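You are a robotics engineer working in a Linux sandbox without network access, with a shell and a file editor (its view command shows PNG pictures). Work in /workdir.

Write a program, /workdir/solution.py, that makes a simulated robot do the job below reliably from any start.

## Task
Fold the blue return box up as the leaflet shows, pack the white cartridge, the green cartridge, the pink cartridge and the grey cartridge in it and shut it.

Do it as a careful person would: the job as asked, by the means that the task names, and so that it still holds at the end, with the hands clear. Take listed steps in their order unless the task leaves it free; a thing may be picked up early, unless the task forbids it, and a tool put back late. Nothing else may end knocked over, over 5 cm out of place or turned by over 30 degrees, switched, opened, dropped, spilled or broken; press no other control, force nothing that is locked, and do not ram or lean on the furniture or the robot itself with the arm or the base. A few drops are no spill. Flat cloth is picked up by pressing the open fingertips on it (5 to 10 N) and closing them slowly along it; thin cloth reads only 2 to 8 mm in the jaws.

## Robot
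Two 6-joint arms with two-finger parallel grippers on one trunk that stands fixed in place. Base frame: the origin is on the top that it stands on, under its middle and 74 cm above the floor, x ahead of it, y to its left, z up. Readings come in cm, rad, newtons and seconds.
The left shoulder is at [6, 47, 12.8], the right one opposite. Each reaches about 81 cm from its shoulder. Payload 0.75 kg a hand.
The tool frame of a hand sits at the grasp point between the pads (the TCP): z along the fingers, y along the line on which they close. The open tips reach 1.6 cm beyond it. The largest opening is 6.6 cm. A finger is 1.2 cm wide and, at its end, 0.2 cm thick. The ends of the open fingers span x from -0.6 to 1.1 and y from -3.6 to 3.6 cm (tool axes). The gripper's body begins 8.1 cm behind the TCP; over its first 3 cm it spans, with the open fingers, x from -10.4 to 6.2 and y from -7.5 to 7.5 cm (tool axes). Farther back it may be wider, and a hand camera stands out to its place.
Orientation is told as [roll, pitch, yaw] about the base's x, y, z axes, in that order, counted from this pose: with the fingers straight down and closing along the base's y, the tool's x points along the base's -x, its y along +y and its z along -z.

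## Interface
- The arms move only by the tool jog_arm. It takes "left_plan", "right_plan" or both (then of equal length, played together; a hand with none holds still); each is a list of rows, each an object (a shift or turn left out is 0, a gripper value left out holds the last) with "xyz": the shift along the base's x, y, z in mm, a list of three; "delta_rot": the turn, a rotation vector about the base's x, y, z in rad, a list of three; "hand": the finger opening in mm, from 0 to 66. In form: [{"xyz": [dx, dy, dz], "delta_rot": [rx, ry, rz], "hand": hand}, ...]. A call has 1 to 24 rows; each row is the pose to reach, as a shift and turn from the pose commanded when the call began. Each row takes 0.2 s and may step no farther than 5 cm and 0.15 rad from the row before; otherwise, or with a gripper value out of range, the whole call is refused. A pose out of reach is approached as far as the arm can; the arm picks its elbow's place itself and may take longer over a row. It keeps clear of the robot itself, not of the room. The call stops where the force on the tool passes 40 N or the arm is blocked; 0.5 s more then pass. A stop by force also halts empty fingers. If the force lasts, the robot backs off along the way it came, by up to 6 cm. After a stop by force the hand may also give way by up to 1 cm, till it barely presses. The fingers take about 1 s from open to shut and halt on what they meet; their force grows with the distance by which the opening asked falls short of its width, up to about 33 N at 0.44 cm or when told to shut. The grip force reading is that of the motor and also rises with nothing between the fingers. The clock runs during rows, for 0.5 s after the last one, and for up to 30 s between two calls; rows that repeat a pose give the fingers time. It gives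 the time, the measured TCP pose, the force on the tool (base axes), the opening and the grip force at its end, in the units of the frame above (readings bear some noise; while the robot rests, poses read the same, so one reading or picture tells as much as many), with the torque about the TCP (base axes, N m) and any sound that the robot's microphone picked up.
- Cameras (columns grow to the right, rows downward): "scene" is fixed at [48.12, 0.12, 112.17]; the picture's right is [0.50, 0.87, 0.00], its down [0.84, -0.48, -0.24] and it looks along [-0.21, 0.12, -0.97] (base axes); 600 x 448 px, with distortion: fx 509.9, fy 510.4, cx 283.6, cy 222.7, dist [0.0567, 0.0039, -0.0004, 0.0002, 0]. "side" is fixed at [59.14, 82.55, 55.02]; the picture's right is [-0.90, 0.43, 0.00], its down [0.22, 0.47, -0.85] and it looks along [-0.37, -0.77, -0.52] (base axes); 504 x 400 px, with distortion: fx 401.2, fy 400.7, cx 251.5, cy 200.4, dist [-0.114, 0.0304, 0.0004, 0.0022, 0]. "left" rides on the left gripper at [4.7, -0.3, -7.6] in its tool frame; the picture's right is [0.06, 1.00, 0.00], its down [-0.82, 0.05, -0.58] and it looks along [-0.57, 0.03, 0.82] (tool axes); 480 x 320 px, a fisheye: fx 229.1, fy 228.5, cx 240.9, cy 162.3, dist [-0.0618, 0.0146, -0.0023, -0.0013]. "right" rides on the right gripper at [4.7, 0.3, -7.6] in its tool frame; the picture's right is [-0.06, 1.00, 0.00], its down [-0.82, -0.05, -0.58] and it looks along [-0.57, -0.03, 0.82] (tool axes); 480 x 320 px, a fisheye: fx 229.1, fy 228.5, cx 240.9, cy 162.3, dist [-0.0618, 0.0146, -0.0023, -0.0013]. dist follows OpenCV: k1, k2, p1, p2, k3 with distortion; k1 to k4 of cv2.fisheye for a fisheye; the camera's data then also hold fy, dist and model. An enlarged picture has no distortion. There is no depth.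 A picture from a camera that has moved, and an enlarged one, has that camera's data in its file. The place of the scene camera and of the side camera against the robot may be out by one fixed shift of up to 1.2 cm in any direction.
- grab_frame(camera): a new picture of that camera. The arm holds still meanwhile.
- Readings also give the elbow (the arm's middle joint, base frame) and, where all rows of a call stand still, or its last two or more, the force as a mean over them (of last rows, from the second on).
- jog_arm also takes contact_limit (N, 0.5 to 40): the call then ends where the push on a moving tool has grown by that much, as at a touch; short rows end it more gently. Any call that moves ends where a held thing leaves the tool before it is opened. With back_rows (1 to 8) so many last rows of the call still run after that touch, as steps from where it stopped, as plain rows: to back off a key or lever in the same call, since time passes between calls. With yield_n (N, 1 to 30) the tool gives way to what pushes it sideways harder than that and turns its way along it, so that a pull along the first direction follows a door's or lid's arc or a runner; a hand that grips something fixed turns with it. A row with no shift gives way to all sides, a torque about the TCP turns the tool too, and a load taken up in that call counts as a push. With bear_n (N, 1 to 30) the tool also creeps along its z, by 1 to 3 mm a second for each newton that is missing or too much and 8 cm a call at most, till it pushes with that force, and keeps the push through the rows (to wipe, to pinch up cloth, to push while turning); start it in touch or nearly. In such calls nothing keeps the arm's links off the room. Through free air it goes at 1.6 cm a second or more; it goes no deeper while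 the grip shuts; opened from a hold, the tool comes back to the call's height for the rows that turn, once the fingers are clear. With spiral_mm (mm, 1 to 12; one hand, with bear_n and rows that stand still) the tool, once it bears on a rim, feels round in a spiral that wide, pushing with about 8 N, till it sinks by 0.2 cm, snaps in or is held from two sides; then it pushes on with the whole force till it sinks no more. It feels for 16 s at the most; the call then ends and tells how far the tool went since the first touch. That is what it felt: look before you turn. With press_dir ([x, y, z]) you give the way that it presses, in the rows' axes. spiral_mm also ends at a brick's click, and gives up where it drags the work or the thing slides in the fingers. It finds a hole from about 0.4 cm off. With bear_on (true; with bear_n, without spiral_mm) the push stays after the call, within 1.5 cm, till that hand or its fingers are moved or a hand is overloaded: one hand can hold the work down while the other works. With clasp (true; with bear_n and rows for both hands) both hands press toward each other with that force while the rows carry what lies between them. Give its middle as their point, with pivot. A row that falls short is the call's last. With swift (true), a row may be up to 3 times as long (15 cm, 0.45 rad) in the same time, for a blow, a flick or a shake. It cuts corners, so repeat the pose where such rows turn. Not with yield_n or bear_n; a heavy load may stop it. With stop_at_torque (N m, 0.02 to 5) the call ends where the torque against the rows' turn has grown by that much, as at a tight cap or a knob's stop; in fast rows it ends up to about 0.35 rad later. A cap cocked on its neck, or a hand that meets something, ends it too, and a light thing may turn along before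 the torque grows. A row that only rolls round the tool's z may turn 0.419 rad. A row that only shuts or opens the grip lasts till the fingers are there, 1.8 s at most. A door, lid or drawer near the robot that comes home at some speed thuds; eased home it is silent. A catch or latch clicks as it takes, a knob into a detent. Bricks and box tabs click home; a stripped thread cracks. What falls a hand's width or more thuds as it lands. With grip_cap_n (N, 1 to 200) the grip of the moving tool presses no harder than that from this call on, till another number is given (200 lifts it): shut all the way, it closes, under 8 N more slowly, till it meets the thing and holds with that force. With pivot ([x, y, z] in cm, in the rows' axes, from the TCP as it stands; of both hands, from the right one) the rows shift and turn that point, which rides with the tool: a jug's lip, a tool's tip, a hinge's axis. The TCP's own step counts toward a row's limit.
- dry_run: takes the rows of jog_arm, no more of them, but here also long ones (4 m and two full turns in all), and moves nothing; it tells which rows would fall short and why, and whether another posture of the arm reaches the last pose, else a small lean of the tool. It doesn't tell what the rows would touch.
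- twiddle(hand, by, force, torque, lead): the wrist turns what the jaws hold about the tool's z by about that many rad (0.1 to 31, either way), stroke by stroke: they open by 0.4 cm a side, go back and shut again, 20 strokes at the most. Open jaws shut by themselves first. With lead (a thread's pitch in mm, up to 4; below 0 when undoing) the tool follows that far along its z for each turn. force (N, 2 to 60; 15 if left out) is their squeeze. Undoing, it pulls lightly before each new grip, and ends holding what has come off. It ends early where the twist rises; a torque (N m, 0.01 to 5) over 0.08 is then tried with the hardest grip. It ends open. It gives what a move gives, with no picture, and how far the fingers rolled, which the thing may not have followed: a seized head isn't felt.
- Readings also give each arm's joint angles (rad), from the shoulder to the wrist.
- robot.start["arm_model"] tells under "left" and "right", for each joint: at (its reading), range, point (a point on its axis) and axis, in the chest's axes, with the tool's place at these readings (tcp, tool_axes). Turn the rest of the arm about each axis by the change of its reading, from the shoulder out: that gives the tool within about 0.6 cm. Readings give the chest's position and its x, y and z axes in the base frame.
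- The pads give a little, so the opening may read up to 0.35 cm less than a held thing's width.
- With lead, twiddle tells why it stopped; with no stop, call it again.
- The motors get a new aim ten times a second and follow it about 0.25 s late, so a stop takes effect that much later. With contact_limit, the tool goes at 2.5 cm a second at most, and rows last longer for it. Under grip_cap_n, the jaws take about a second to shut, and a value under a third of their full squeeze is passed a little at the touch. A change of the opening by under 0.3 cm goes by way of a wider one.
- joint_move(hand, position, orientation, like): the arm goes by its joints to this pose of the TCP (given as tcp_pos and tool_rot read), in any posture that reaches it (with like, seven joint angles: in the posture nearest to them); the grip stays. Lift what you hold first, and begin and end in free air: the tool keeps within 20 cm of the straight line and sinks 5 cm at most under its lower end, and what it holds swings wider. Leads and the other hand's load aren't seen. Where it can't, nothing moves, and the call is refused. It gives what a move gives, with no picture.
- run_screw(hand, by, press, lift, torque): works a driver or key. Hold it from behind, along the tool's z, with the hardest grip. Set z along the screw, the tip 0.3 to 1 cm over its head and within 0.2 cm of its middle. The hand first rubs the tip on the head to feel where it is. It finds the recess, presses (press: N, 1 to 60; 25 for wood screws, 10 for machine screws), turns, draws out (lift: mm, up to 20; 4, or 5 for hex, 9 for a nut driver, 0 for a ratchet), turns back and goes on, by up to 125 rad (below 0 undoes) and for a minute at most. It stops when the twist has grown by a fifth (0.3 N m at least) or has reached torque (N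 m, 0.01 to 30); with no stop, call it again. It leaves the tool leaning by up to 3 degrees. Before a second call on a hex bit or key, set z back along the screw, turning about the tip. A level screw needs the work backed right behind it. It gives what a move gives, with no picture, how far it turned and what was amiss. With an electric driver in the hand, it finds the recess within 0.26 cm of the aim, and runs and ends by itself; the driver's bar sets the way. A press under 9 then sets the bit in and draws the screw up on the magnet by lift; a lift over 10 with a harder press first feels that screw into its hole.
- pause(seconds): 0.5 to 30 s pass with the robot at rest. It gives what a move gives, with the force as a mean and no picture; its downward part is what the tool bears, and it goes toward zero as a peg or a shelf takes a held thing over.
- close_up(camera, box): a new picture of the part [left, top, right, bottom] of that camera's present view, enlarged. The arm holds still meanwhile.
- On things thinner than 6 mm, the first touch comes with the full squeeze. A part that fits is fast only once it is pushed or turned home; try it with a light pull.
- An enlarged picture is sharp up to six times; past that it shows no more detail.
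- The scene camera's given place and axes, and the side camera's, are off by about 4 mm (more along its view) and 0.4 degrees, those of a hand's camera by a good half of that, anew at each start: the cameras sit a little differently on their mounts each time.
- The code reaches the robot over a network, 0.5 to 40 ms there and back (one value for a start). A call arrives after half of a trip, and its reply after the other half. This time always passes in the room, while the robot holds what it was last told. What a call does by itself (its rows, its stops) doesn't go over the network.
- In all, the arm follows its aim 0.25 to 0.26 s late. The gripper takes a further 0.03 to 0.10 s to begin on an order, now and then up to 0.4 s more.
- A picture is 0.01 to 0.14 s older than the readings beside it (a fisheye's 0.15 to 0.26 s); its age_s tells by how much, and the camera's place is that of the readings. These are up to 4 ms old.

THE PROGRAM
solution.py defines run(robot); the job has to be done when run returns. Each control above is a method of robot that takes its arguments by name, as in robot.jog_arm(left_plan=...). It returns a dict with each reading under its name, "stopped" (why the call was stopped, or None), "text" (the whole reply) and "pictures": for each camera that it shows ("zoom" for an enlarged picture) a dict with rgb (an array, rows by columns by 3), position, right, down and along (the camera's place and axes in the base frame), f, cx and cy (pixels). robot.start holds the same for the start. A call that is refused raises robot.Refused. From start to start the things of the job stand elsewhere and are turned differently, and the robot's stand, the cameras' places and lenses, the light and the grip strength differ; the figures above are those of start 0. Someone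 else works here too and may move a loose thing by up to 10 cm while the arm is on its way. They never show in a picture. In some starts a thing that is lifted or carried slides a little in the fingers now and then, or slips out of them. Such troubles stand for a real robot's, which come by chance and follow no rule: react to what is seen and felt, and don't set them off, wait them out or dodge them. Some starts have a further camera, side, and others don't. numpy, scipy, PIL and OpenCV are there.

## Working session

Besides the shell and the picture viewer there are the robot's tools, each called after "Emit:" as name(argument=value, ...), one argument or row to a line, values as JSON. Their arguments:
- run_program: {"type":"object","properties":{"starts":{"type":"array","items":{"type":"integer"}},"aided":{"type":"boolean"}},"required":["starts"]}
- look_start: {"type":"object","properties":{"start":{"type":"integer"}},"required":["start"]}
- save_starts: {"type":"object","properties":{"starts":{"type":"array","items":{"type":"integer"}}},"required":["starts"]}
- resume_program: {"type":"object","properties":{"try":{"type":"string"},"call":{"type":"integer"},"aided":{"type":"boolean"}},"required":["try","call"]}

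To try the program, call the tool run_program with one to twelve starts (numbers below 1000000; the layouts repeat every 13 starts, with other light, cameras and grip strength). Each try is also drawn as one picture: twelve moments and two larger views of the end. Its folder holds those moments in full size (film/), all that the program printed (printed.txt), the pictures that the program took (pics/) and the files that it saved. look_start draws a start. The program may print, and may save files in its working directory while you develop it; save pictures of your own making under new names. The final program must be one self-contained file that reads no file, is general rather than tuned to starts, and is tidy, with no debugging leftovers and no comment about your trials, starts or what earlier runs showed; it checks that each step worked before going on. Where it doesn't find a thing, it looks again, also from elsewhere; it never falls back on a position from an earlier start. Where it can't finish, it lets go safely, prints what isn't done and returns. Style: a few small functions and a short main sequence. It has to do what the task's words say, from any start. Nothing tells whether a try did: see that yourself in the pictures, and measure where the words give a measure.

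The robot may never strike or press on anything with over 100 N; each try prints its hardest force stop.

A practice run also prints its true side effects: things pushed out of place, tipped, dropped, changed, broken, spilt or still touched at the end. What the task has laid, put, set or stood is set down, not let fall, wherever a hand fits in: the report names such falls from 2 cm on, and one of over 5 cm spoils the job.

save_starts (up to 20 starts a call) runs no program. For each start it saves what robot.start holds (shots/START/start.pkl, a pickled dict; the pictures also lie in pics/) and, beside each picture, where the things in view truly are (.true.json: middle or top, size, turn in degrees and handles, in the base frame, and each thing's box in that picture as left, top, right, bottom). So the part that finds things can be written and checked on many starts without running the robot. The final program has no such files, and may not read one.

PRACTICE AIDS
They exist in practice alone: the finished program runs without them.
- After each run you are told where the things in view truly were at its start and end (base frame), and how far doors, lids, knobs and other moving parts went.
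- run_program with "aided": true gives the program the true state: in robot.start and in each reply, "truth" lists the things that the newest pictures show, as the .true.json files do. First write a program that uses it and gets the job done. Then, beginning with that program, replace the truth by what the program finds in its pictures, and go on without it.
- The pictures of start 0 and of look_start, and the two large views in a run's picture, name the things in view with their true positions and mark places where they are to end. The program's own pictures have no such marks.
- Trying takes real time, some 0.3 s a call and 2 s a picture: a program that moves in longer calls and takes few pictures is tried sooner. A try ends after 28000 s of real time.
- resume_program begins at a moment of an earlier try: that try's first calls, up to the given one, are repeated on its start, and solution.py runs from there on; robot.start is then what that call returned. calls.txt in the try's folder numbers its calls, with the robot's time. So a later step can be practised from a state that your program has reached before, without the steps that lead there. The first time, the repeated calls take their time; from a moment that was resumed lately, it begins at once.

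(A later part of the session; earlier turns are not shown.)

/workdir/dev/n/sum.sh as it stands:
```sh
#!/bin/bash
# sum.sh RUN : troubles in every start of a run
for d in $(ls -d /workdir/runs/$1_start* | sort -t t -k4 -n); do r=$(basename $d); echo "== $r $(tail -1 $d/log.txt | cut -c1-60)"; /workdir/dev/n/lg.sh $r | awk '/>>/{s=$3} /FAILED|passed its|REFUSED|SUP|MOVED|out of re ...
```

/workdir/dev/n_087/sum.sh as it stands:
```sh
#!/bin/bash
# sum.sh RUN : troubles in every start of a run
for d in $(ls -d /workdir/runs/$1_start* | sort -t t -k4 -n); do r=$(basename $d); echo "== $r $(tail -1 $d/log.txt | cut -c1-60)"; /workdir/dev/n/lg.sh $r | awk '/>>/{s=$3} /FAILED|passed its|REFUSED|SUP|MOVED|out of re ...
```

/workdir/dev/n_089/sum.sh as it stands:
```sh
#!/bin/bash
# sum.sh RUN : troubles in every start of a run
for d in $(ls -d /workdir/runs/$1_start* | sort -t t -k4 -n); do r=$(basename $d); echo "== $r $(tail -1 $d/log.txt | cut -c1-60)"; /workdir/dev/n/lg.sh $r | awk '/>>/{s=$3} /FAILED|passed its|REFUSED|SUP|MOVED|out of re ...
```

Emit:
run_program(
  starts=[36,37,38,39,40,41,42,43],
  aided=true,
)

```text
start 36: the program ran to its end; ended at 1028 s after 746 calls; force stops 0; side effects: none; picture: runs/093_start36/film.png
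truly, at the start (base frame, cm): blue return box middle [27.6, -6.5, 0.2], turned 124.0 degrees; white cartridge middle [21.9, 26.1, 1.5], turned -39.0 degrees; blue return box inside top [27.3, -6.8, 0.3], turned 124.0 degrees; green cartridge middle [26.4, 31.1, 1.5], turned -45.0 degrees; pink cartridge middle [30.8, 36.1, 1.5], turned -39.0 degrees; grey cartridge middle [35.3, 41.1, 1.5], turned -45.0 degrees; small filter tray middle [28.6, 33.6, 0.6], turned -42.0 degrees; blue return box left inner wall middle [39.3, -23.9, 0.2], turned to 0.0 degrees (shut 90.0, open 0.0); blue return box left wall top middle [37.4, -21.1, 0.2], turned to 0.0 degrees (shut 90.0, open 0.0); blue return box left back ear middle [27.1, -23.1, 0.2], turned to 0.0 degrees (shut 90.0, open 0.0); blue return box left lid wing middle [18.1, -27.5, 0.2], turned to 0.0 degrees (shut 90.0, open 0.0); blue return box left outer wall middle [35.4, -18.2, 0.2], turned to 0.0 degrees (shut 90.0, open 0.0); blue return box left front ear middle [43.2, -12.3, 0.2], turned to -0.0 degrees (shut 90.0, open 0.0); blue return box right front ear middle [28.1, 10.0, 0.2], turned to -0.0 degrees (shut 90.0, open 0.0)
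truly, at the end (base frame, cm): blue return box middle [26.4, -3.9, 0.2], turned 85.0 degrees; white cartridge middle [23.0, -8.6, 1.4], turned -5.0 degrees; blue return box inside top [26.0, -3.8, 0.3], turned 85.0 degrees; green cartridge middle [23.7, -2.4, 1.4], turned -3.0 degrees; pink cartridge middle [28.9, -6.2, 1.4], turned -4.0 degrees; grey cartridge middle [29.3, 0.4, 1.4], turned -5.0 degrees; small filter tray middle [28.6, 33.6, 0.6], turned -42.0 degrees; blue return box left wall top middle [25.4, -14.3, 6.4], turned to 93.5 degrees (shut 90.0, open 0.0); blue return box left outer wall middle [25.4, -14.7, 3.3], turned to 89.6 degrees (shut 90.0, open 0.0); blue return box left front ear middle [29.1, -14.7, 3.2], turned to 89.6 degrees (shut 90.0, open 0.0); blue return box left inner wall middle [25.4, -14.0, 3.3], turned to 85.9 degrees (shut 90.0, open 0.0); blue return box left lid wing middle [25.5, -13.3, 3.9], turned to 94.4 degrees (shut 90.0, open 0.0); blue return box left back ear middle [21.8, -14.0, 3.1], turned to 89.6 degrees (shut 90.0, open 0.0); blue return box right wall top middle [27.4, 6.6, 6.4], turned to 91.7 degrees (shut 90.0, open 0.0); blue return box right outer wall middle [27.4, 6.9, 3.3], turned to 89.6 degrees (shut 90.0, open 0.0); blue return box lid middle [26.3, -3.9, 6.2], turned to 90.9 degrees (shut 90.0, open 0.0)
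truly, parts that move: blue return box left inner wall turns from 90 (shut) to 0 (open) degrees: 0 at the start, 0 to 110.4 on the way, 85.9 at the end; blue return box left wall top turns from 90 (shut) to 0 (open) degrees: 0 at the start, -0.5 to 98.4 on the way, 93.5 at the end; blue return box left back ear turns from 90 (shut) to 0 (open) degrees: 0 at the start, -8.2 to 121.7 on the way, 89.6 at the end; blue return box left lid wing turns from 90 (shut) to 0 (open) degrees: 0 at the start, 0 to 172 on the way, 94.4 at the end; blue return box left outer wall turns from 90 (shut) to 0 (open) degrees: 0 at the start, -3.5 to 90.5 on the way, 89.6 at the end; blue return box left front ear turns from 90 (shut) to 0 (open) degrees: -0 at the start, -19.3 to 125.7 on the way, 89.6 at the end; blue return box right front ear turns from 90 (shut) to 0 (open) degrees: -0 at the start, -21.7 to 115.3 on the way, 89.6 at the end; blue return box back wall turns from 90 (shut) to 0 (open) degrees: -0 at the start, -0 to 92 on the way, 91.1 at the end
calls 746

start 37: the program ran to its end; ended at 1055 s after 743 calls; force stops 0; side effects: none; picture: runs/093_start37/film.png
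truly, at the start (base frame, cm): blue return box middle [24.8, -9.1, 0.2], turned 115.0 degrees; white cartridge middle [13.1, 33.0, 1.5], turned -82.0 degrees; blue return box inside top [24.4, -9.3, 0.3], turned 115.0 degrees; green cartridge middle [19.8, 33.7, 1.5], turned -88.0 degrees; pink cartridge middle [26.5, 34.3, 1.5], turned -82.0 degrees; grey cartridge middle [33.2, 34.9, 1.5], turned -88.0 degrees; small filter tray middle [23.2, 34.0, 0.6], turned -85.0 degrees; blue return box left inner wall middle [33.6, -28.1, 0.2], turned to 0.0 degrees (shut 90.0, open 0.0); blue return box left wall top middle [32.2, -25.0, 0.2], turned to 0.0 degrees (shut 90.0, open 0.0); blue return box left outer wall middle [30.7, -21.8, 0.2], turned to 0.0 degrees (shut 90.0, open 0.0); blue return box left back ear middle [21.7, -25.4, 0.2], turned to 0.0 degrees (shut 90.0, open 0.0); blue return box left front ear middle [39.2, -17.3, 0.2], turned to -0.0 degrees (shut 90.0, open 0.0); blue return box left lid wing middle [12.1, -28.3, 0.2], turned to 0.0 degrees (shut 90.0, open 0.0); blue return box right front ear middle [27.9, 7.2, 0.2], turned to -0.0 degrees (shut 90.0, open 0.0); blue return box right inner wall middle [15.9, 9.8, 0.2], turned to 0.0 degrees (shut 90.0, open 0.0); blue return box right wall top middle [17.4, 6.7, 0.2], turned to 0.0 degrees (shut 90.0, open 0.0)
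truly, at the end (base frame, cm): blue return box middle [28.2, -3.1, 0.2], turned 85.0 degrees; white cartridge middle [25.1, -7.6, 1.4], turned -5.0 degrees; blue return box inside top [27.8, -3.0, 0.3], turned 85.0 degrees; green cartridge middle [25.5, -1.1, 1.4], turned -6.0 degrees; pink cartridge middle [30.9, -5.1, 1.4], turned -6.0 degrees; grey cartridge middle [31.4, 1.4, 1.4], turned -5.0 degrees; small filter tray middle [23.2, 34.0, 0.6], turned -85.0 degrees; blue return box left wall top middle [27.2, -13.6, 6.4], turned to 93.5 degrees (shut 90.0, open 0.0); blue return box left outer wall middle [27.2, -13.9, 3.3], turned to 89.6 degrees (shut 90.0, open 0.0); blue return box left front ear middle [30.9, -13.9, 3.2], turned to 89.6 degrees (shut 90.0, open 0.0); blue return box left inner wall middle [27.3, -13.2, 3.3], turned to 85.9 degrees (shut 90.0, open 0.0); blue return box left back ear middle [23.6, -13.2, 3.1], turned to 89.6 degrees (shut 90.0, open 0.0); blue return box left lid wing middle [27.4, -12.5, 3.9], turned to 95.6 degrees (shut 90.0, open 0.0); blue return box right wall top middle [29.1, 7.4, 6.4], turned to 91.6 degrees (shut 90.0, open 0.0); blue return box right outer wall middle [29.1, 7.7, 3.3], turned to 89.6 degrees (shut 90.0, open 0.0); blue return box right back ear middle [25.5, 7.7, 3.1], turned to 89.6 degrees (shut 90.0, open 0.0)
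truly, parts that move: blue return box left inner wall turns from 90 (shut) to 0 (open) degrees: 0 at the start, 0 to 110.9 on the way, 85.9 at the end; blue return box left wall top turns from 90 (shut) to 0 (open) degrees: 0 at the start, -0.5 to 98.4 on the way, 93.5 at the end; blue return box left outer wall turns from 90 (shut) to 0 (open) degrees: 0 at the start, -4.5 to 90.9 on the way, 89.6 at the end; blue return box left back ear turns from 90 (shut) to 0 (open) degrees: 0 at the start, -7.7 to 125.8 on the way, 89.6 at the end; blue return box left front ear turns from 90 (shut) to 0 (open) degrees: -0 at the start, -16.7 to 119.6 on the way, 89.6 at the end; blue return box left lid wing turns from 90 (shut) to 0 (open) degrees: 0 at the start, 0 to 172 on the way, 95.6 at the end; blue return box right front ear turns from 90 (shut) to 0 (open) degrees: -0 at the start, -20.1 to 111.5 on the way, 89.6 at the end; blue return box right inner wall turns from 90 (shut) to 0 (open) degrees: 0 at the start, 0 to 111 on the way, 87.7 at the end
calls 743

start 38: the program ran to its end; ended at 1112 s after 789 calls; force stops 0; side effects: none; picture: runs/093_start38/film.png
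truly, at the start (base frame, cm): blue return box middle [23.8, -3.0, 0.2], turned 84.0 degrees; white cartridge middle [25.3, 32.2, 1.5], turned 99.0 degrees; blue return box inside top [23.4, -2.9, 0.3], turned 84.0 degrees; green cartridge middle [18.7, 31.5, 1.5], turned 93.0 degrees; pink cartridge middle [12.0, 30.8, 1.5], turned 99.0 degrees; grey cartridge middle [5.4, 30.1, 1.5], turned 93.0 degrees; blue return box front wall middle [33.5, -4.0, 0.2], turned to 0.0 degrees (shut 90.0, open 0.0); blue return box right front ear middle [34.8, 9.4, 0.2], turned to -0.0 degrees (shut 90.0, open 0.0); blue return box right outer wall middle [25.2, 10.9, 0.2], turned to 0.0 degrees (shut 90.0, open 0.0); blue return box right wall top middle [25.6, 14.4, 0.2], turned to 0.0 degrees (shut 90.0, open 0.0); blue return box back wall middle [14.0, -2.0, 0.2], turned to -0.0 degrees (shut 90.0, open 0.0); blue return box right back ear middle [15.5, 11.4, 0.2], turned to 0.0 degrees (shut 90.0, open 0.0); blue return box right inner wall middle [26.0, 17.8, 0.2], turned to 0.0 degrees (shut 90.0, open 0.0); blue return box left front ear middle [32.0, -17.4, 0.2], turned to -0.0 degrees (shut 90.0, open 0.0); blue return box left outer wall middle [22.3, -16.9, 0.2], turned to 0.0 degrees (shut 90.0, open 0.0); blue return box left wall top middle [21.9, -20.4, 0.2], turned to 0.0 degrees (shut 90.0, open 0.0)
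truly, at the end (base frame, cm): blue return box middle [24.2, -4.7, 0.2], turned 82.0 degrees; white cartridge middle [21.3, -9.5, 1.4], turned 174.0 degrees; blue return box inside top [23.8, -4.6, 0.3], turned 82.0 degrees; green cartridge middle [21.6, -2.6, 1.4], turned 173.0 degrees; pink cartridge middle [27.4, -6.9, 1.4], turned 173.0 degrees; grey cartridge middle [27.8, 0.1, 1.4], turned 173.0 degrees; small filter tray middle [15.4, 31.1, 0.6], turned 96.0 degrees; blue return box left wall top middle [22.7, -15.1, 6.4], turned to 93.3 degrees (shut 90.0, open 0.0); blue return box left front ear middle [26.4, -15.6, 3.2], turned to 89.6 degrees (shut 90.0, open 0.0); blue return box left outer wall middle [22.7, -15.4, 3.3], turned to 89.6 degrees (shut 90.0, open 0.0); blue return box left inner wall middle [22.8, -14.7, 3.3], turned to 86.0 degrees (shut 90.0, open 0.0); blue return box left lid wing middle [23.0, -13.8, 3.9], turned to 101.1 degrees (shut 90.0, open 0.0); blue return box left back ear middle [19.2, -14.6, 3.1], turned to 89.6 degrees (shut 90.0, open 0.0); blue return box right wall top middle [25.7, 5.7, 6.4], turned to 91.2 degrees (shut 90.0, open 0.0); blue return box lid middle [24.2, -4.7, 6.2], turned to 90.9 degrees (shut 90.0, open 0.0); blue return box right outer wall middle [25.8, 6.1, 3.3], turned to 89.6 degrees (shut 90.0, open 0.0)
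truly, parts that move: blue return box front wall turns from 90 (shut) to 0 (open) degrees: 0 at the start, 0 to 92.1 on the way, 89.2 at the end; blue return box right front ear turns from 90 (shut) to 0 (open) degrees: -0 at the start, -22.3 to 111.6 on the way, 89.6 at the end; blue return box right outer wall turns from 90 (shut) to 0 (open) degrees: 0 at the start, -0.1 to 91.1 on the way, 89.6 at the end; blue return box right wall top turns from 90 (shut) to 0 (open) degrees: 0 at the start, -0.1 to 98.3 on the way, 91.2 at the end; blue return box back wall turns from 90 (shut) to 0 (open) degrees: -0 at the start, -0 to 92 on the way, 91.1 at the end; blue return box right back ear turns from 90 (shut) to 0 (open) degrees: 0 at the start, -21.6 to 121.9 on the way, 89.6 at the end; blue return box right inner wall turns from 90 (shut) to 0 (open) degrees: 0 at the start, 0 to 111.1 on the way, 88.2 at the end; blue return box left front ear turns from 90 (shut) to 0 (open) degrees: -0 at the start, -18.7 to 130.8 on the way, 89.6 at the end
Trying again: the flat box did not slide to its place.
calls 789

start 39: the program ran to its end; ended at 1029 s after 730 calls; force stops 0; side effects: none; picture: runs/093_start39/film.png
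truly, at the start (base frame, cm): blue return box middle [26.3, -10.1, 0.2], turned 69.0 degrees; white cartridge middle [33.4, 44.7, 1.5], turned 168.0 degrees; blue return box inside top [26.0, -9.9, 0.3], turned 69.0 degrees; green cartridge middle [31.7, 38.2, 1.5], turned 162.0 degrees; pink cartridge middle [30.0, 31.8, 1.5], turned 168.0 degrees; grey cartridge middle [28.3, 25.3, 1.5], turned 162.0 degrees; small filter tray middle [30.8, 35.0, 0.6], turned 165.0 degrees; blue return box left front ear middle [30.5, -26.1, 0.2], turned to -0.0 degrees (shut 90.0, open 0.0); blue return box left inner wall middle [18.9, -29.6, 0.2], turned to 0.0 degrees (shut 90.0, open 0.0); blue return box left wall top middle [20.1, -26.4, 0.2], turned to 0.0 degrees (shut 90.0, open 0.0); blue return box left outer wall middle [21.3, -23.2, 0.2], turned to 0.0 degrees (shut 90.0, open 0.0); blue return box front wall middle [35.5, -13.6, 0.2], turned to 0.0 degrees (shut 90.0, open 0.0); blue return box right inner wall middle [33.8, 9.5, 0.2], turned to 0.0 degrees (shut 90.0, open 0.0); blue return box left back ear middle [12.5, -19.2, 0.2], turned to 0.0 degrees (shut 90.0, open 0.0); blue return box right wall top middle [32.6, 6.3, 0.2], turned to 0.0 degrees (shut 90.0, open 0.0)
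truly, at the end (base frame, cm): blue return box middle [25.9, -6.1, 0.2], turned 85.0 degrees; white cartridge middle [22.6, -10.7, 1.4], turned 175.0 degrees; blue return box inside top [25.5, -6.1, 0.3], turned 85.0 degrees; green cartridge middle [23.2, -4.1, 1.4], turned 175.0 degrees; pink cartridge middle [28.5, -8.1, 1.4], turned 174.0 degrees; grey cartridge middle [29.0, -1.7, 1.4], turned 174.0 degrees; small filter tray middle [30.8, 35.0, 0.6], turned 165.0 degrees; blue return box left wall top middle [24.9, -16.6, 6.4], turned to 93.3 degrees (shut 90.0, open 0.0); blue return box left outer wall middle [24.9, -16.9, 3.3], turned to 89.6 degrees (shut 90.0, open 0.0); blue return box left front ear middle [28.6, -16.9, 3.2], turned to 89.6 degrees (shut 90.0, open 0.0); blue return box left inner wall middle [24.9, -16.2, 3.3], turned to 86.0 degrees (shut 90.0, open 0.0); blue return box left back ear middle [21.3, -16.2, 3.1], turned to 89.6 degrees (shut 90.0, open 0.0); blue return box left lid wing middle [25.1, -15.3, 3.9], turned to 100.9 degrees (shut 90.0, open 0.0); blue return box right wall top middle [26.9, 4.4, 6.4], turned to 91.7 degrees (shut 90.0, open 0.0); blue return box right outer wall middle [26.9, 4.7, 3.3], turned to 89.6 degrees (shut 90.0, open 0.0); blue return box right back ear middle [23.3, 4.7, 3.1], turned to 89.6 degrees (shut 90.0, open 0.0)
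truly, parts that move: blue return box left front ear turns from 90 (shut) to 0 (open) degrees: -0 at the start, -17.2 to 113.5 on the way, 89.6 at the end; blue return box left inner wall turns from 90 (shut) to 0 (open) degrees: 0 at the start, 0 to 112.8 on the way, 86 at the end; blue return box left wall top turns from 90 (shut) to 0 (open) degrees: 0 at the start, -0.5 to 98 on the way, 93.3 at the end; blue return box left outer wall turns from 90 (shut) to 0 (open) degrees: 0 at the start, -5.4 to 90.6 on the way, 89.6 at the end; blue return box front wall turns from 90 (shut) to 0 (open) degrees: 0 at the start, 0 to 92.1 on the way, 89.2 at the end; blue return box right inner wall turns from 90 (shut) to 0 (open) degrees: 0 at the start, 0 to 111.5 on the way, 87.7 at the end; blue return box left back ear turns from 90 (shut) to 0 (open) degrees: 0 at the start, -9.5 to 123 on the way, 89.6 at the end; blue return box right wall top turns from 90 (shut) to 0 (open) degrees: 0 at the start, -0.1 to 98.2 on the way, 91.7 at the end
calls 730

start 40: the program ran to its end; ended at 1032 s after 741 calls; force stops 0; side effects: none; picture: runs/093_start40/film.png
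truly, at the start (base frame, cm): blue return box middle [24.1, -5.6, 0.2], turned 91.0 degrees; white cartridge middle [12.6, 25.0, 1.5], turned -71.0 degrees; blue return box inside top [23.7, -5.6, 0.3], turned 91.0 degrees; green cartridge middle [19.0, 26.8, 1.5], turned -77.0 degrees; pink cartridge middle [25.5, 28.7, 1.5], turned -71.0 degrees; grey cartridge middle [31.9, 30.5, 1.5], turned -77.0 degrees; blue return box left inner wall middle [24.7, -26.5, 0.2], turned to 0.0 degrees (shut 90.0, open 0.0); small filter tray middle [22.3, 27.8, 0.6], turned -74.0 degrees; blue return box left wall top middle [24.6, -23.0, 0.2], turned to 0.0 degrees (shut 90.0, open 0.0); blue return box left front ear middle [34.1, -18.8, 0.2], turned to -0.0 degrees (shut 90.0, open 0.0); blue return box left outer wall middle [24.5, -19.6, 0.2], turned to 0.0 degrees (shut 90.0, open 0.0); blue return box right inner wall middle [23.6, 15.4, 0.2], turned to 0.0 degrees (shut 90.0, open 0.0); blue return box left back ear middle [14.8, -19.3, 0.2], turned to 0.0 degrees (shut 90.0, open 0.0); blue return box right wall top middle [23.7, 11.9, 0.2], turned to 0.0 degrees (shut 90.0, open 0.0); blue return box right front ear middle [33.5, 8.2, 0.2], turned to -0.0 degrees (shut 90.0, open 0.0)
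truly, at the end (base frame, cm): blue return box middle [28.4, -5.0, 0.2], turned 86.0 degrees; white cartridge middle [25.7, -9.6, 1.4], turned -4.0 degrees; blue return box inside top [28.0, -4.9, 0.3], turned 86.0 degrees; green cartridge middle [25.8, -3.1, 1.4], turned -4.0 degrees; pink cartridge middle [31.4, -6.9, 1.4], turned -4.0 degrees; grey cartridge middle [31.5, -0.3, 1.4], turned -5.0 degrees; small filter tray middle [22.3, 27.8, 0.6], turned -74.0 degrees; blue return box left wall top middle [27.6, -15.5, 6.4], turned to 93.5 degrees (shut 90.0, open 0.0); blue return box left outer wall middle [27.6, -15.8, 3.3], turned to 89.6 degrees (shut 90.0, open 0.0); blue return box left front ear middle [31.3, -15.7, 3.2], turned to 89.6 degrees (shut 90.0, open 0.0); blue return box left inner wall middle [27.6, -15.1, 3.3], turned to 85.9 degrees (shut 90.0, open 0.0); blue return box left back ear middle [24.0, -15.2, 3.1], turned to 89.6 degrees (shut 90.0, open 0.0); blue return box left lid wing middle [27.7, -14.4, 3.9], turned to 94.7 degrees (shut 90.0, open 0.0); blue return box right wall top middle [29.1, 5.5, 6.4], turned to 92.0 degrees (shut 90.0, open 0.0); blue return box right outer wall middle [29.2, 5.9, 3.3], turned to 89.6 degrees (shut 90.0, open 0.0); blue return box right back ear middle [25.6, 5.8, 3.1], turned to 89.6 degrees (shut 90.0, open 0.0)
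truly, parts that move: blue return box left inner wall turns from 90 (shut) to 0 (open) degrees: 0 at the start, 0 to 111 on the way, 85.9 at the end; blue return box left wall top turns from 90 (shut) to 0 (open) degrees: 0 at the start, -0.3 to 99.1 on the way, 93.5 at the end; blue return box left front ear turns from 90 (shut) to 0 (open) degrees: -0 at the start, -17.6 to 122.7 on the way, 89.6 at the end; blue return box left outer wall turns from 90 (shut) to 0 (open) degrees: 0 at the start, -4.9 to 90.5 on the way, 89.6 at the end; blue return box right inner wall turns from 90 (shut) to 0 (open) degrees: 0 at the start, 0 to 111.7 on the way, 87.3 at the end; blue return box left back ear turns from 90 (shut) to 0 (open) degrees: 0 at the start, -8.4 to 125.7 on the way, 89.6 at the end; blue return box right wall top turns from 90 (shut) to 0 (open) degrees: 0 at the start, 0 to 98.3 on the way, 92 at the end; blue return box right front ear turns from 90 (shut) to 0 (open) degrees: -0 at the start, -20.5 to 111.7 on the way, 89.6 at the end
Trying again: the cartridge is no longer where it was.
calls 741

start 41: the program ran to its end; ended at 1078 s after 756 calls; force stops 0; side effects: none; picture: runs/093_start41/film.png
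truly, at the start (base frame, cm): blue return box middle [22.8, -6.9, 0.2], turned 80.0 degrees; white cartridge middle [34.0, 44.6, 1.5], turned -175.0 degrees; blue return box inside top [22.4, -6.8, 0.3], turned 80.0 degrees; green cartridge middle [34.2, 37.9, 1.5], turned 179.0 degrees; pink cartridge middle [34.5, 31.2, 1.5], turned -175.0 degrees; grey cartridge middle [34.7, 24.5, 1.5], turned 179.0 degrees; blue return box left front ear middle [30.1, -21.8, 0.2], turned to -0.0 degrees (shut 90.0, open 0.0); small filter tray middle [34.4, 34.6, 0.6], turned -178.0 degrees; blue return box left inner wall middle [19.3, -27.5, 0.2], turned to 0.0 degrees (shut 90.0, open 0.0); blue return box left wall top middle [19.9, -24.1, 0.2], turned to 0.0 degrees (shut 90.0, open 0.0); blue return box left outer wall middle [20.4, -20.7, 0.2], turned to 0.0 degrees (shut 90.0, open 0.0); blue return box front wall middle [32.4, -8.5, 0.2], turned to 0.0 degrees (shut 90.0, open 0.0)
truly, at the end (base frame, cm): blue return box middle [27.7, -4.1, 0.2], turned 86.0 degrees; white cartridge middle [24.8, -9.0, 1.4], turned 178.0 degrees; blue return box inside top [27.3, -4.1, 0.3], turned 86.0 degrees; green cartridge middle [25.1, -2.6, 1.4], turned 177.0 degrees; pink cartridge middle [30.1, -6.3, 1.4], turned 177.0 degrees; grey cartridge middle [31.0, 0.4, 1.4], turned 176.0 degrees; small filter tray middle [34.4, 34.6, 0.6], turned -178.0 degrees; blue return box left wall top middle [26.9, -14.6, 6.4], turned to 94.0 degrees (shut 90.0, open 0.0); blue return box left outer wall middle [26.8, -15.0, 3.3], turned to 89.6 degrees (shut 90.0, open 0.0); blue return box left front ear middle [30.5, -14.9, 3.2], turned to 89.6 degrees (shut 90.0, open 0.0); blue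 return box left inner wall middle [26.9, -14.3, 3.3], turned to 85.4 degrees (shut 90.0, open 0.0); blue return box left back ear middle [23.3, -14.4, 3.1], turned to 89.6 degrees (shut 90.0, open 0.0); blue return box left lid wing middle [27.0, -13.6, 3.9], turned to 95.2 degrees (shut 90.0, open 0.0); blue return box right wall top middle [28.5, 6.3, 6.5], turned to 84.0 degrees (shut 90.0, open 0.0); blue return box right outer wall middle [28.5, 6.7, 3.3], turned to 89.6 degrees (shut 90.0, open 0.0); blue return box right back ear middle [24.9, 6.6, 3.1], turned to 89.6 degrees (shut 90.0, open 0.0)
truly, parts that move: blue return box left front ear turns from 90 (shut) to 0 (open) degrees: -0 at the start, -17 to 135.1 on the way, 89.6 at the end; blue return box left inner wall turns from 90 (shut) to 0 (open) degrees: 0 at the start, 0 to 99.2 on the way, 85.4 at the end; blue return box left wall top turns from 90 (shut) to 0 (open) degrees: 0 at the start, -0.5 to 98.4 on the way, 94 at the end; blue return box left outer wall turns from 90 (shut) to 0 (open) degrees: 0 at the start, -5.4 to 90.5 on the way, 89.6 at the end; blue return box front wall turns from 90 (shut) to 0 (open) degrees: 0 at the start, 0 to 92 on the way, 89.1 at the end; blue return box left back ear turns from 90 (shut) to 0 (open) degrees: 0 at the start, -8.7 to 125.1 on the way, 89.6 at the end; blue return box left lid wing turns from 90 (shut) to 0 (open) degrees: 0 at the start, 0 to 172 on the way, 95.2 at the end; blue return box back wall turns from 90 (shut) to 0 (open) degrees: -0 at the start, -0 to 92 on the way, 91.2 at the end
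calls 756

start 42: the program ran to its end; ended at 1026 s after 753 calls; force stops 0; side effects: none; picture: runs/093_start42/film.png
truly, at the start (base frame, cm): blue return box middle [25.6, -5.8, 0.2], turned 63.0 degrees; white cartridge middle [29.5, 45.2, 1.5], turned -153.0 degrees; blue return box inside top [25.3, -5.6, 0.3], turned 63.0 degrees; green cartridge middle [32.2, 39.1, 1.5], turned -159.0 degrees; pink cartridge middle [35.0, 33.0, 1.5], turned -153.0 degrees; grey cartridge middle [37.8, 26.9, 1.5], turned -159.0 degrees; small filter tray middle [33.6, 36.1, 0.6], turned -156.0 degrees; blue return box left front ear middle [28.1, -22.2, 0.2], turned to -0.0 degrees (shut 90.0, open 0.0); blue return box left inner wall middle [16.1, -24.4, 0.2], turned to 0.0 degrees (shut 90.0, open 0.0); blue return box left wall top middle [17.6, -21.3, 0.2], turned to 0.0 degrees (shut 90.0, open 0.0); blue return box left outer wall middle [19.2, -18.2, 0.2], turned to 0.0 degrees (shut 90.0, open 0.0); blue return box right inner wall middle [35.2, 12.8, 0.2], turned to 0.0 degrees (shut 90.0, open 0.0); blue return box front wall middle [34.3, -10.3, 0.2], turned to 0.0 degrees (shut 90.0, open 0.0); blue return box right wall top middle [33.6, 9.8, 0.2], turned to 0.0 degrees (shut 90.0, open 0.0); blue return box right back ear middle [23.2, 10.6, 0.2], turned to 0.0 degrees (shut 90.0, open 0.0); blue return box right lid wing middle [13.7, 13.9, 0.2], turned to 0.0 degrees (shut 90.0, open 0.0)
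truly, at the end (base frame, cm): blue return box middle [25.9, -4.0, 0.2], turned 85.0 degrees; white cartridge middle [22.9, -8.6, 1.4], turned 177.0 degrees; blue return box inside top [25.5, -4.0, 0.3], turned 85.0 degrees; green cartridge middle [23.2, -1.8, 1.4], turned 175.0 degrees; pink cartridge middle [28.4, -5.9, 1.4], turned 176.0 degrees; grey cartridge middle [28.8, 0.8, 1.4], turned 176.0 degrees; small filter tray middle [33.6, 36.1, 0.6], turned -156.0 degrees; blue return box left wall top middle [24.9, -14.5, 6.4], turned to 93.4 degrees (shut 90.0, open 0.0); blue return box left outer wall middle [24.8, -14.8, 3.3], turned to 89.6 degrees (shut 90.0, open 0.0); blue return box left front ear middle [28.5, -14.9, 3.2], turned to 89.6 degrees (shut 90.0, open 0.0); blue return box left inner wall middle [24.9, -14.1, 3.3], turned to 86.0 degrees (shut 90.0, open 0.0); blue return box left lid wing middle [25.0, -13.5, 3.9], turned to 94.7 degrees (shut 90.0, open 0.0); blue return box left back ear middle [21.3, -14.2, 3.1], turned to 89.6 degrees (shut 90.0, open 0.0); blue return box right wall top middle [26.9, 6.4, 6.4], turned to 92.1 degrees (shut 90.0, open 0.0); blue return box lid middle [25.8, -4.0, 6.2], turned to 90.8 degrees (shut 90.0, open 0.0); blue return box right outer wall middle [26.9, 6.8, 3.3], turned to 89.6 degrees (shut 90.0, open 0.0)
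truly, parts that move: blue return box left front ear turns from 90 (shut) to 0 (open) degrees: -0 at the start, -18.5 to 125.3 on the way, 89.6 at the end; blue return box left inner wall turns from 90 (shut) to 0 (open) degrees: 0 at the start, 0 to 111 on the way, 86 at the end; blue return box left wall top turns from 90 (shut) to 0 (open) degrees: 0 at the start, -0.5 to 98.4 on the way, 93.4 at the end; blue return box left outer wall turns from 90 (shut) to 0 (open) degrees: 0 at the start, -3.8 to 90.5 on the way, 89.6 at the end; blue return box right inner wall turns from 90 (shut) to 0 (open) degrees: 0 at the start, 0 to 111.8 on the way, 87.3 at the end; blue return box front wall turns from 90 (shut) to 0 (open) degrees: 0 at the start, 0 to 92.1 on the way, 89.1 at the end; blue return box right wall top turns from 90 (shut) to 0 (open) degrees: 0 at the start, -0.3 to 98.3 on the way, 92.1 at the end; blue return box right back ear turns from 90 (shut) to 0 (open) degrees: 0 at the start, -22.2 to 125.5 on the way, 89.6 at the end
Trying again: the flat box did not slide to its place.
calls 753

start 43: the program ran to its end; ended at 1066 s after 770 calls; force stops 0; side effects: none; picture: runs/093_start43/film.png
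truly, at the start (base frame, cm): blue return box middle [24.5, -1.9, 0.2], turned 71.0 degrees; white cartridge middle [17.7, 34.9, 1.5], turned -85.0 degrees; blue return box inside top [24.1, -1.8, 0.3], turned 71.0 degrees; green cartridge middle [24.4, 35.1, 1.5], turned -91.0 degrees; pink cartridge middle [31.1, 35.3, 1.5], turned -85.0 degrees; grey cartridge middle [37.8, 35.5, 1.5], turned -91.0 degrees; small filter tray middle [27.7, 35.2, 0.6], turned -88.0 degrees; blue return box left front ear middle [29.1, -17.8, 0.2], turned to -0.0 degrees (shut 90.0, open 0.0); blue return box right inner wall middle [31.4, 17.8, 0.2], turned to 0.0 degrees (shut 90.0, open 0.0); blue return box left inner wall middle [17.5, -21.7, 0.2], turned to 0.0 degrees (shut 90.0, open 0.0); blue return box left wall top middle [18.7, -18.4, 0.2], turned to 0.0 degrees (shut 90.0, open 0.0); blue return box right wall top middle [30.3, 14.6, 0.2], turned to 0.0 degrees (shut 90.0, open 0.0); blue return box left outer wall middle [19.8, -15.1, 0.2], turned to 0.0 degrees (shut 90.0, open 0.0); blue return box right outer wall middle [29.1, 11.3, 0.2], turned to 0.0 degrees (shut 90.0, open 0.0); blue return box right back ear middle [19.8, 14.0, 0.2], turned to 0.0 degrees (shut 90.0, open 0.0)
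truly, at the end (base frame, cm): blue return box middle [25.2, -4.5, 0.2], turned 82.0 degrees; white cartridge middle [22.2, -8.8, 1.4], turned -7.0 degrees; blue return box inside top [24.8, -4.4, 0.3], turned 82.0 degrees; green cartridge middle [22.4, -2.3, 1.4], turned -6.0 degrees; pink cartridge middle [27.9, 0.1, 1.4], turned -6.0 degrees; grey cartridge middle [27.4, -5.8, 1.4], turned -5.0 degrees; small filter tray middle [27.7, 35.2, 0.6], turned -88.0 degrees; blue return box left wall top middle [23.8, -14.9, 6.4], turned to 91.7 degrees (shut 90.0, open 0.0); blue return box left front ear middle [27.5, -15.4, 3.2], turned to 89.6 degrees (shut 90.0, open 0.0); blue return box left outer wall middle [23.8, -15.3, 3.3], turned to 89.6 degrees (shut 90.0, open 0.0); blue return box left inner wall middle [23.9, -14.5, 3.3], turned to 87.7 degrees (shut 90.0, open 0.0); blue return box left lid wing middle [24.0, -13.9, 3.9], turned to 94.4 degrees (shut 90.0, open 0.0); blue return box left back ear middle [20.2, -14.4, 3.1], turned to 89.6 degrees (shut 90.0, open 0.0); blue return box right wall top middle [26.6, 5.9, 6.5], turned to 90.5 degrees (shut 90.0, open 0.0); blue return box lid middle [25.2, -4.5, 6.2], turned to 90.9 degrees (shut 90.0, open 0.0); blue return box right outer wall middle [26.6, 6.3, 3.3], turned to 89.6 degrees (shut 90.0, open 0.0)
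truly, parts that move: blue return box left front ear turns from 90 (shut) to 0 (open) degrees: -0 at the start, -19.8 to 118.8 on the way, 89.6 at the end; blue return box right inner wall turns from 90 (shut) to 0 (open) degrees: 0 at the start, 0 to 111.6 on the way, 88.9 at the end; blue return box left inner wall turns from 90 (shut) to 0 (open) degrees: 0 at the start, 0 to 113.8 on the way, 87.7 at the end; blue return box left wall top turns from 90 (shut) to 0 (open) degrees: 0 at the start, -0.4 to 98.5 on the way, 91.7 at the end; blue return box right wall top turns from 90 (shut) to 0 (open) degrees: 0 at the start, 0 to 98.3 on the way, 90.5 at the end; blue return box left outer wall turns from 90 (shut) to 0 (open) degrees: 0 at the start, -5.7 to 91 on the way, 89.6 at the end; blue return box right outer wall turns from 90 (shut) to 0 (open) degrees: 0 at the start, -0.1 to 91 on the way, 89.6 at the end; blue return box right back ear turns from 90 (shut) to 0 (open) degrees: 0 at the start, -22.7 to 124.6 on the way, 89.6 at the end
Trying again: the flat box did not slide to its place.
calls 770
```

```bash
cd /workdir/dev && cp -r n n_093; n/sum.sh 093; for s in 36 37 38 39 40 41 42 43; do echo "-- $s"; grep ' look ' ../runs/093_start$s/log.txt | tail -1 | cut -c1-330; done
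```

```text
== 093_start36 744    grip 6.6 r tip [-18.7  -3.4   7.8] F [ -1.   2. -10.]
look_at_flap['left'] 303 look l [29.7 -6.3 87] MOVED 2.4 L=1/-0 i+=8/7 o+=48 t+=4/7 be-=66/103 fe-=77/106
== 093_start37 742    lag [ 0.2 -0.   1. ] r tip [-23.7  -3.9  15.1] F [ 2.
look_at_flap['left'] 295 look l [29.4 -6.3 87.1] MOVED 2.4 L=1/-0 i+=11/12 o+=46 be-=67/109 fe-=68/102
hold_front['right', 609 REFUSED joint_move it found no way there; nothing moved
== 093_start38 788    lag [0.3 0.1 1. ] r tip [-23.6  -3.1  14.9] F [ 0.  2
square_up[] 22 FAILED square_up the flat box did not slide to its place
push_ears['right'] 242 REFUSED joint_move it found no way there; nothing moved
look_at_flap['left'] 325 look l [28.9 -6.3 86.5] MOVED 2.6 L=-0/-0 i+=12/13 o+=45 t+=10/7 be-=66/106 fe-=72/126
drag['left', 379 look [27 3.3 90.4] err [-0.4 0.1 0.4] tilt 3
== 093_start39 728    grip 6.6 r tip [-18.   -3.6   7.9] F [ 1. -0. -8.] ga
== 093_start40 739    grip 6.6 r tip [-18.5  -2.9   7.8] F [ 4.  1. -7.] ga
look_at_flap['left'] 283 look l [29.2 -6.6 88] MOVED 2.6 L=2/-0 o+=46 t+=10/6 be-=67/109 fe-=71/119
pick[[17.9, 476 FAILED pick the cartridge is no longer where it was
== 093_start41 754    grip 6.6 r tip [-18.5  -4.2   8.1] F [-1. -0. -8.] ga
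look_at_flap['left'] 307 look l [29.8 -6.6 85.4] MOVED 2.5 L=1/-2 i+=14/15 o+=44 t+=11/7 be-=67/113 fe-=76/127
look_at_tuck[16, 676 look lr [28 -3.5 90.2] tilt 3 B=93/91 T=22/11
look_at_tuck[16, 682 look lr [26.5 -3.9 94.8] err [0.5 -0.2 0.8] tilt 10 B=92/91 L=40/41 T=25/20
look_at_tuck[16, 688 look lr [26.5 -3.9 94.3] err [0.3 -0.2 0.3] tilt 9 B=93/91 L=39/41 T=39/46
== 093_start42 751    grip 6.6 r tip [-18.1  -3.1   8. ] F [ 0. -1. -9.] ga
square_up[] 22 look [25.6 -16.8 88.5] MOVED 2.2
square_up[] 22 FAILED square_up the flat box did not slide to its place
look_at_flap['left'] 308 look l [29.7 -6.1 88.3] MOVED 2.3 L=3/-0 i+=4/5 o+=48 t+=4/6 be-=67/101 fe-=75/108
look_at_tuck[16, 674 look lr [26.2 -3.4 91.1] tilt 3 B=92/91 L=42/42 T=26/15
look_at_tuck[16, 680 look lr [25.7 -3.5 92.4] tilt 4 B=91/91 L=45/45 T=43/44
look_at_tuck[16, 686 look lr [25.6 -3.5 91.9] tilt 3 L=46/46 T=68/74
== 093_start43 769    lag [0.3 0.1 1. ] r tip [-23.6  -3.5  14.9] F [ 2.  1
square_up[] 20 FAILED square_up the flat box did not slide to its place
look_at_flap['left'] 309 look l [29.5 -6.5 88] MOVED 2.5 L=2/-0 i+=4/8 o+=51 t+=3/6 be-=68/105 fe-=68/97
-- 36
736    look  [26.  -4.1 84.4] err [ 0.   0.2 -0.6] be+=90 B=90 L=90 fe+=90/90 F=90 i+=90/88 o+=90/90 t+=90/92 be-=90/90 fe-=90/90 o-=90/90 t-=90/94 i-=90/86 w-=95/94 w+=92 T=90 
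-- 37
733    look  [27.2 -4.2 84.7] err [-0.3 -0.  -0.3] be+=90 B=90 L=90 fe+=90/90 F=90 i+=90/88 o+=90/90 t+=90/92 be-=90/90 fe-=90/90 o-=90/90 t-=90/94 i-=90/86 w-=94/96 w+=92 T=90 
-- 38
779    look  [24.6 -4.6 81.7] err [ 0.1  0.  -0.3] be+=90 B=90 L=90 fe+=90/90 F=90 i+=90/88 o+=90/90 t+=90/91 be-=90/90 fe-=90/90 o-=90/90 t-=90/93 i-=90/86 w-=100/101 w+=92 T=90 
-- 39
720    look  [26.8 -4.4 84.4] err [ 0.   0.  -0.6] be+=90 B=90 L=90 fe+=90/90 F=90 i+=90/88 o+=90/90 t+=90/92 be-=90/90 fe-=90/90 o-=90/90 t-=90/93 i-=90/86 w-=100/101 w+=92 T=90 
-- 40
731    look  [27.6 -4.  86. ] err [-0.   0.2 -0. ] be+=90 B=90 L=90 fe+=90/90 F=90 i+=90/87 o+=90/90 t+=90/92 be-=90/90 fe-=90/90 o-=90/90 t-=90/94 i-=90/86 w-=92/95 w+=92 T=90 
-- 41
746    look  [27.5 -3.7 85.9] err [-0.4  0.6 -0.1] be+=90 B=90 L=90 fe+=90/90 F=90 i+=90/95 o+=90/90 t+=90/84 be-=90/90 fe-=90/90 o-=90/90 t-=90/94 i-=90/85 w-=96/95 w+=92 T=90 
-- 42
743    look  [26.2 -4.6 84.3] err [ 0.1  0.1 -0.7] be+=90 B=90 L=90 fe+=90/90 F=90 i+=90/87 o+=90/90 t+=90/92 be-=90/90 fe-=90/90 o-=90/90 t-=90/93 i-=90/86 w-=95/95 w+=92 T=90 
-- 43
760    look  [25.6 -4.4 82.4] err [ 0.  -0.   0.4] be+=90 B=90 L=90 fe+=90/90 F=90 i+=90/89 o+=90/90 t+=90/90 be-=90/90 fe-=90/90 o-=90/90 t-=90/92 i-=90/88 w-=93/94 w+=92 T=90 
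```

View /workdir/runs/093_start41/film.png

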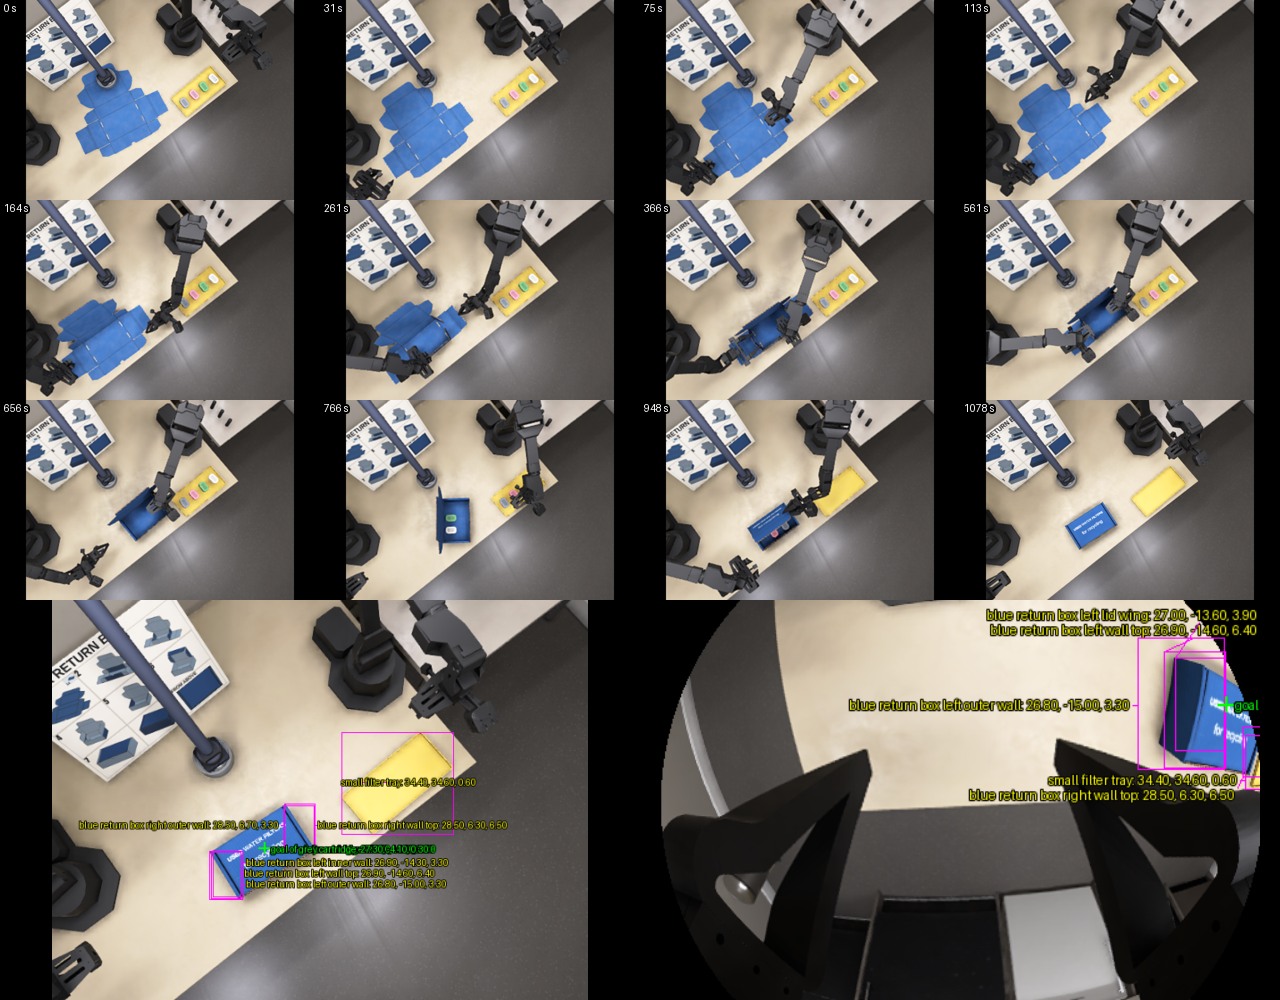

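```bash
cd /workdir; ls view | head -40; echo; grep -l "held thing" runs/08*/log.txt runs/09*/log.txt | wc -l; for d in runs/08[79]_* runs/09*; do awk -v d=$d '/>>/{s=$3} /held thing|thud/{print d, s, $0}' $d/log.txt; done | grep -E "pick|put_in|thud" | cut -c1-200 | head -20
```

```text
a.png
b.png
cal0.png
cal1.png
cal5.png
cal8.png

26
```

```bash
cd /workdir; for s in 36 37 38 39 40 41 42 43; do echo "-- $s: $(dev/n/lg.sh 093_start$s | grep '>>' | awk '{print $3}' | grep -E 'lift_end|roll_end|crease|pry_e|lie|look_at_tuck|press_lid' | sed "s/\['//; s/'\]//; s/look_at_tuck.*/T/" | tr '\n' ' ')"; done; dev/n/lg.sh 093_start41 290 470
```

```text
-- 36: pry_ear[1] pry_ear[-1] pry_end[] lift_endleft', lie_across_ears[] crease_earsleft roll_endleft lift_endleft crease_earsright roll_endright lift_endright T T T T T T T T press_lid[] 
-- 37: pry_ear[1] pry_ear[-1] pry_end[] lift_endleft', lie_across_ears[] crease_earsleft roll_endleft lift_endleft crease_earsright roll_endright lift_endright T T T T T T T T press_lid[] 
-- 38: pry_ear[1] pry_ear[-1] pry_end[] lift_endleft', lie_across_ears[] crease_earsleft roll_endleft lift_endleft crease_earsright roll_endright lift_endright T T T T T T T T T T press_lid[] 
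-- 39: pry_ear[1] pry_ear[-1] pry_end[] lift_endleft', lie_across_ears[] crease_earsleft roll_endleft lift_endleft crease_earsright roll_endright lift_endright T T T T T T T T T press_lid[] 
-- 40: pry_ear[1] pry_ear[-1] pry_end[] lift_endleft', lie_across_ears[] crease_earsleft roll_endleft lift_endleft crease_earsright roll_endright lift_endright T T T T T T T T press_lid[] 
-- 41: pry_ear[1] pry_ear[-1] pry_end[] lift_endleft', lie_across_ears[] crease_earsleft roll_endleft lift_endleft crease_earsright roll_endright lift_endright T T T T T T T T press_lid[] 
-- 42: pry_ear[1] pry_ear[-1] pry_end[] lift_endleft', lie_across_ears[] crease_earsleft roll_endleft lift_endleft crease_earsright roll_endright lift_endright T T T T T T T T T press_lid[] 
-- 43: pry_ear[1] pry_ear[-1] pry_end[] lift_endleft', lie_across_ears[] crease_earsleft roll_endleft lift_endleft crease_earsright roll_endright lift_endright T T T T T T T T T press_lid[] 
303 lag [0.6 -0.7 -0.6] l tip [5.7 -1.2 11] F [-6 20 2] gap 6.6
304 >> look_at_flap['left'] t 440
307 look l [29.8 -6.6 85.4] MOVED 2.5 L=1/-2 i+=14/15 o+=44 t+=11/7 be-=67/113 fe-=76/127
328 ! stopped in row 4 (left hand): the held thing left the tool
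329 grip 0.0 l tip [10.8 -0.9 3.7] F [5 -10 -1] gap 1.26
330 grip 0 l tip [10.8 -1 3.8] F [7 -12 -1] gap 1.3
331 bear 18 l tip [10.8 -1.3 2.9] F [1 -1 18] gap 1.41
332 lag [-0.1 0.2 1.1] l tip [10.7 -1.1 4] F [1 -1 -1] gap 1.24
333 lag [-0.2 0.2 1.1] l tip [10.6 -1.1 4] F [3 -4 -1] gap 4.25
333 grip 4.24 l tip [10.6 -1.1 4] F [3 -4 -1] gap 4.25
335 lag [-0.2 -0 1] l tip [22.9 -0.5 10.7] F [-0 -1 4] gap 6.62
335 >> look_at_flap['left', '.'] t 486
338 look l [29.8 -6.4 85.3] L=-1/-1 i+=88 o+=88 t+=87/75 w+=/-4
338 >> press_end['left', -1, 14] t 487
345 ! heard: click, click
345 bear 14 l tip [9.2 -1.1 6.6] F [-3 8 17] gap 0.02
346 >> fold_right_end[] t 508
346 >> hold_end[] t 508
349 look l [29.8 -6.4 85.4] be+=90 i+=90 o+=90/90 t+=90/88
356 grip 0.0 l tip [10.5 -0 3.3] F [4 -5 9] gap 0.83
357 >> drag['left', '.'] t 522
358 look [29.8 -6.6 85.3] fe+=90/90 i+=90/92 fe-=76/76
361 look [27.2 3.4 91.8] err [-0.5 -0.1 0.8] tilt 2
361 >> tilt_box[-1] t 526
362 >> crease_ears['right'] t 528
364 look [27.3 3.7 92] err [-0.4 0.1 1]
371 look r [27.3 3.6 91.9] err [-0.4 0 0.9] be-=67/67
376 lag [0.1 -0.1 -1.1] r tip [-6.6 2.4 10.9] F [-2 -2 -8] gap 0.0
380 look r [27.4 3.6 92.1] err [-0.2 0.2 1.1] be-=85 fe-=85 o-=-1
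396 look r [27.5 3.5 91.7] be-=88 fe-=89/90 o-=-0
396 >> roll_end['right'] t 584
396 >> lift_end['right'] t 584
408 >> tilt_box[4] t 597
410 >> tilt_box[-1] t 599
413 >> look_at_flap['right'] t 609
416 look r [27.8 3.8 93.1] o-=45 t-=11/23 i-=12/1
437 ! heard: click, click
437 ! stopped in row 4 (right hand): the held thing left the tool
438 grip 0.0 r tip [-11 -0.7 3.3] F [-0 -0 -2] gap 1.38
439 grip 0 r tip [-11 -0.7 3.4] F [-3 -5 -4] gap 1.42
440 bear 18 r tip [-10.8 -1.1 2.7] F [1 0 20] gap 1.42
442 grip 4.35 r tip [-10.6 -1.3 3.5] F [-3 -7 -2] gap 4.34
444 >> look_at_flap['right', '.'] t 656
447 look r [27.9 3.6 93.1] i+=90/95 o-=87 t-=90/81 i-=90
447 >> press_end['right', -1, 14] t 657
454 bear 14 r tip [-9.3 -1.2 6.6] F [-2 -6 18] gap 0.0
457 >> pack[] t 679
457 >> drag['left', '.'] t 679
458 look [27.8 3.4 93] be-=90 fe-=90 o-=90 i-=90/85
461 look [27.4 -0.7 144.5] 
461 >> release['left', 3] t 685
463 grip 3 l tip [10.8 0.6 3.4] F [-2 7 -2] gap 3.02
464 >> survey[] t 690
466 look [27.2 -0.9 144.6] be-=90/90 o-=90/90 t-=90/94
467 >> pick[[33.9, 44.9]] t 692
```

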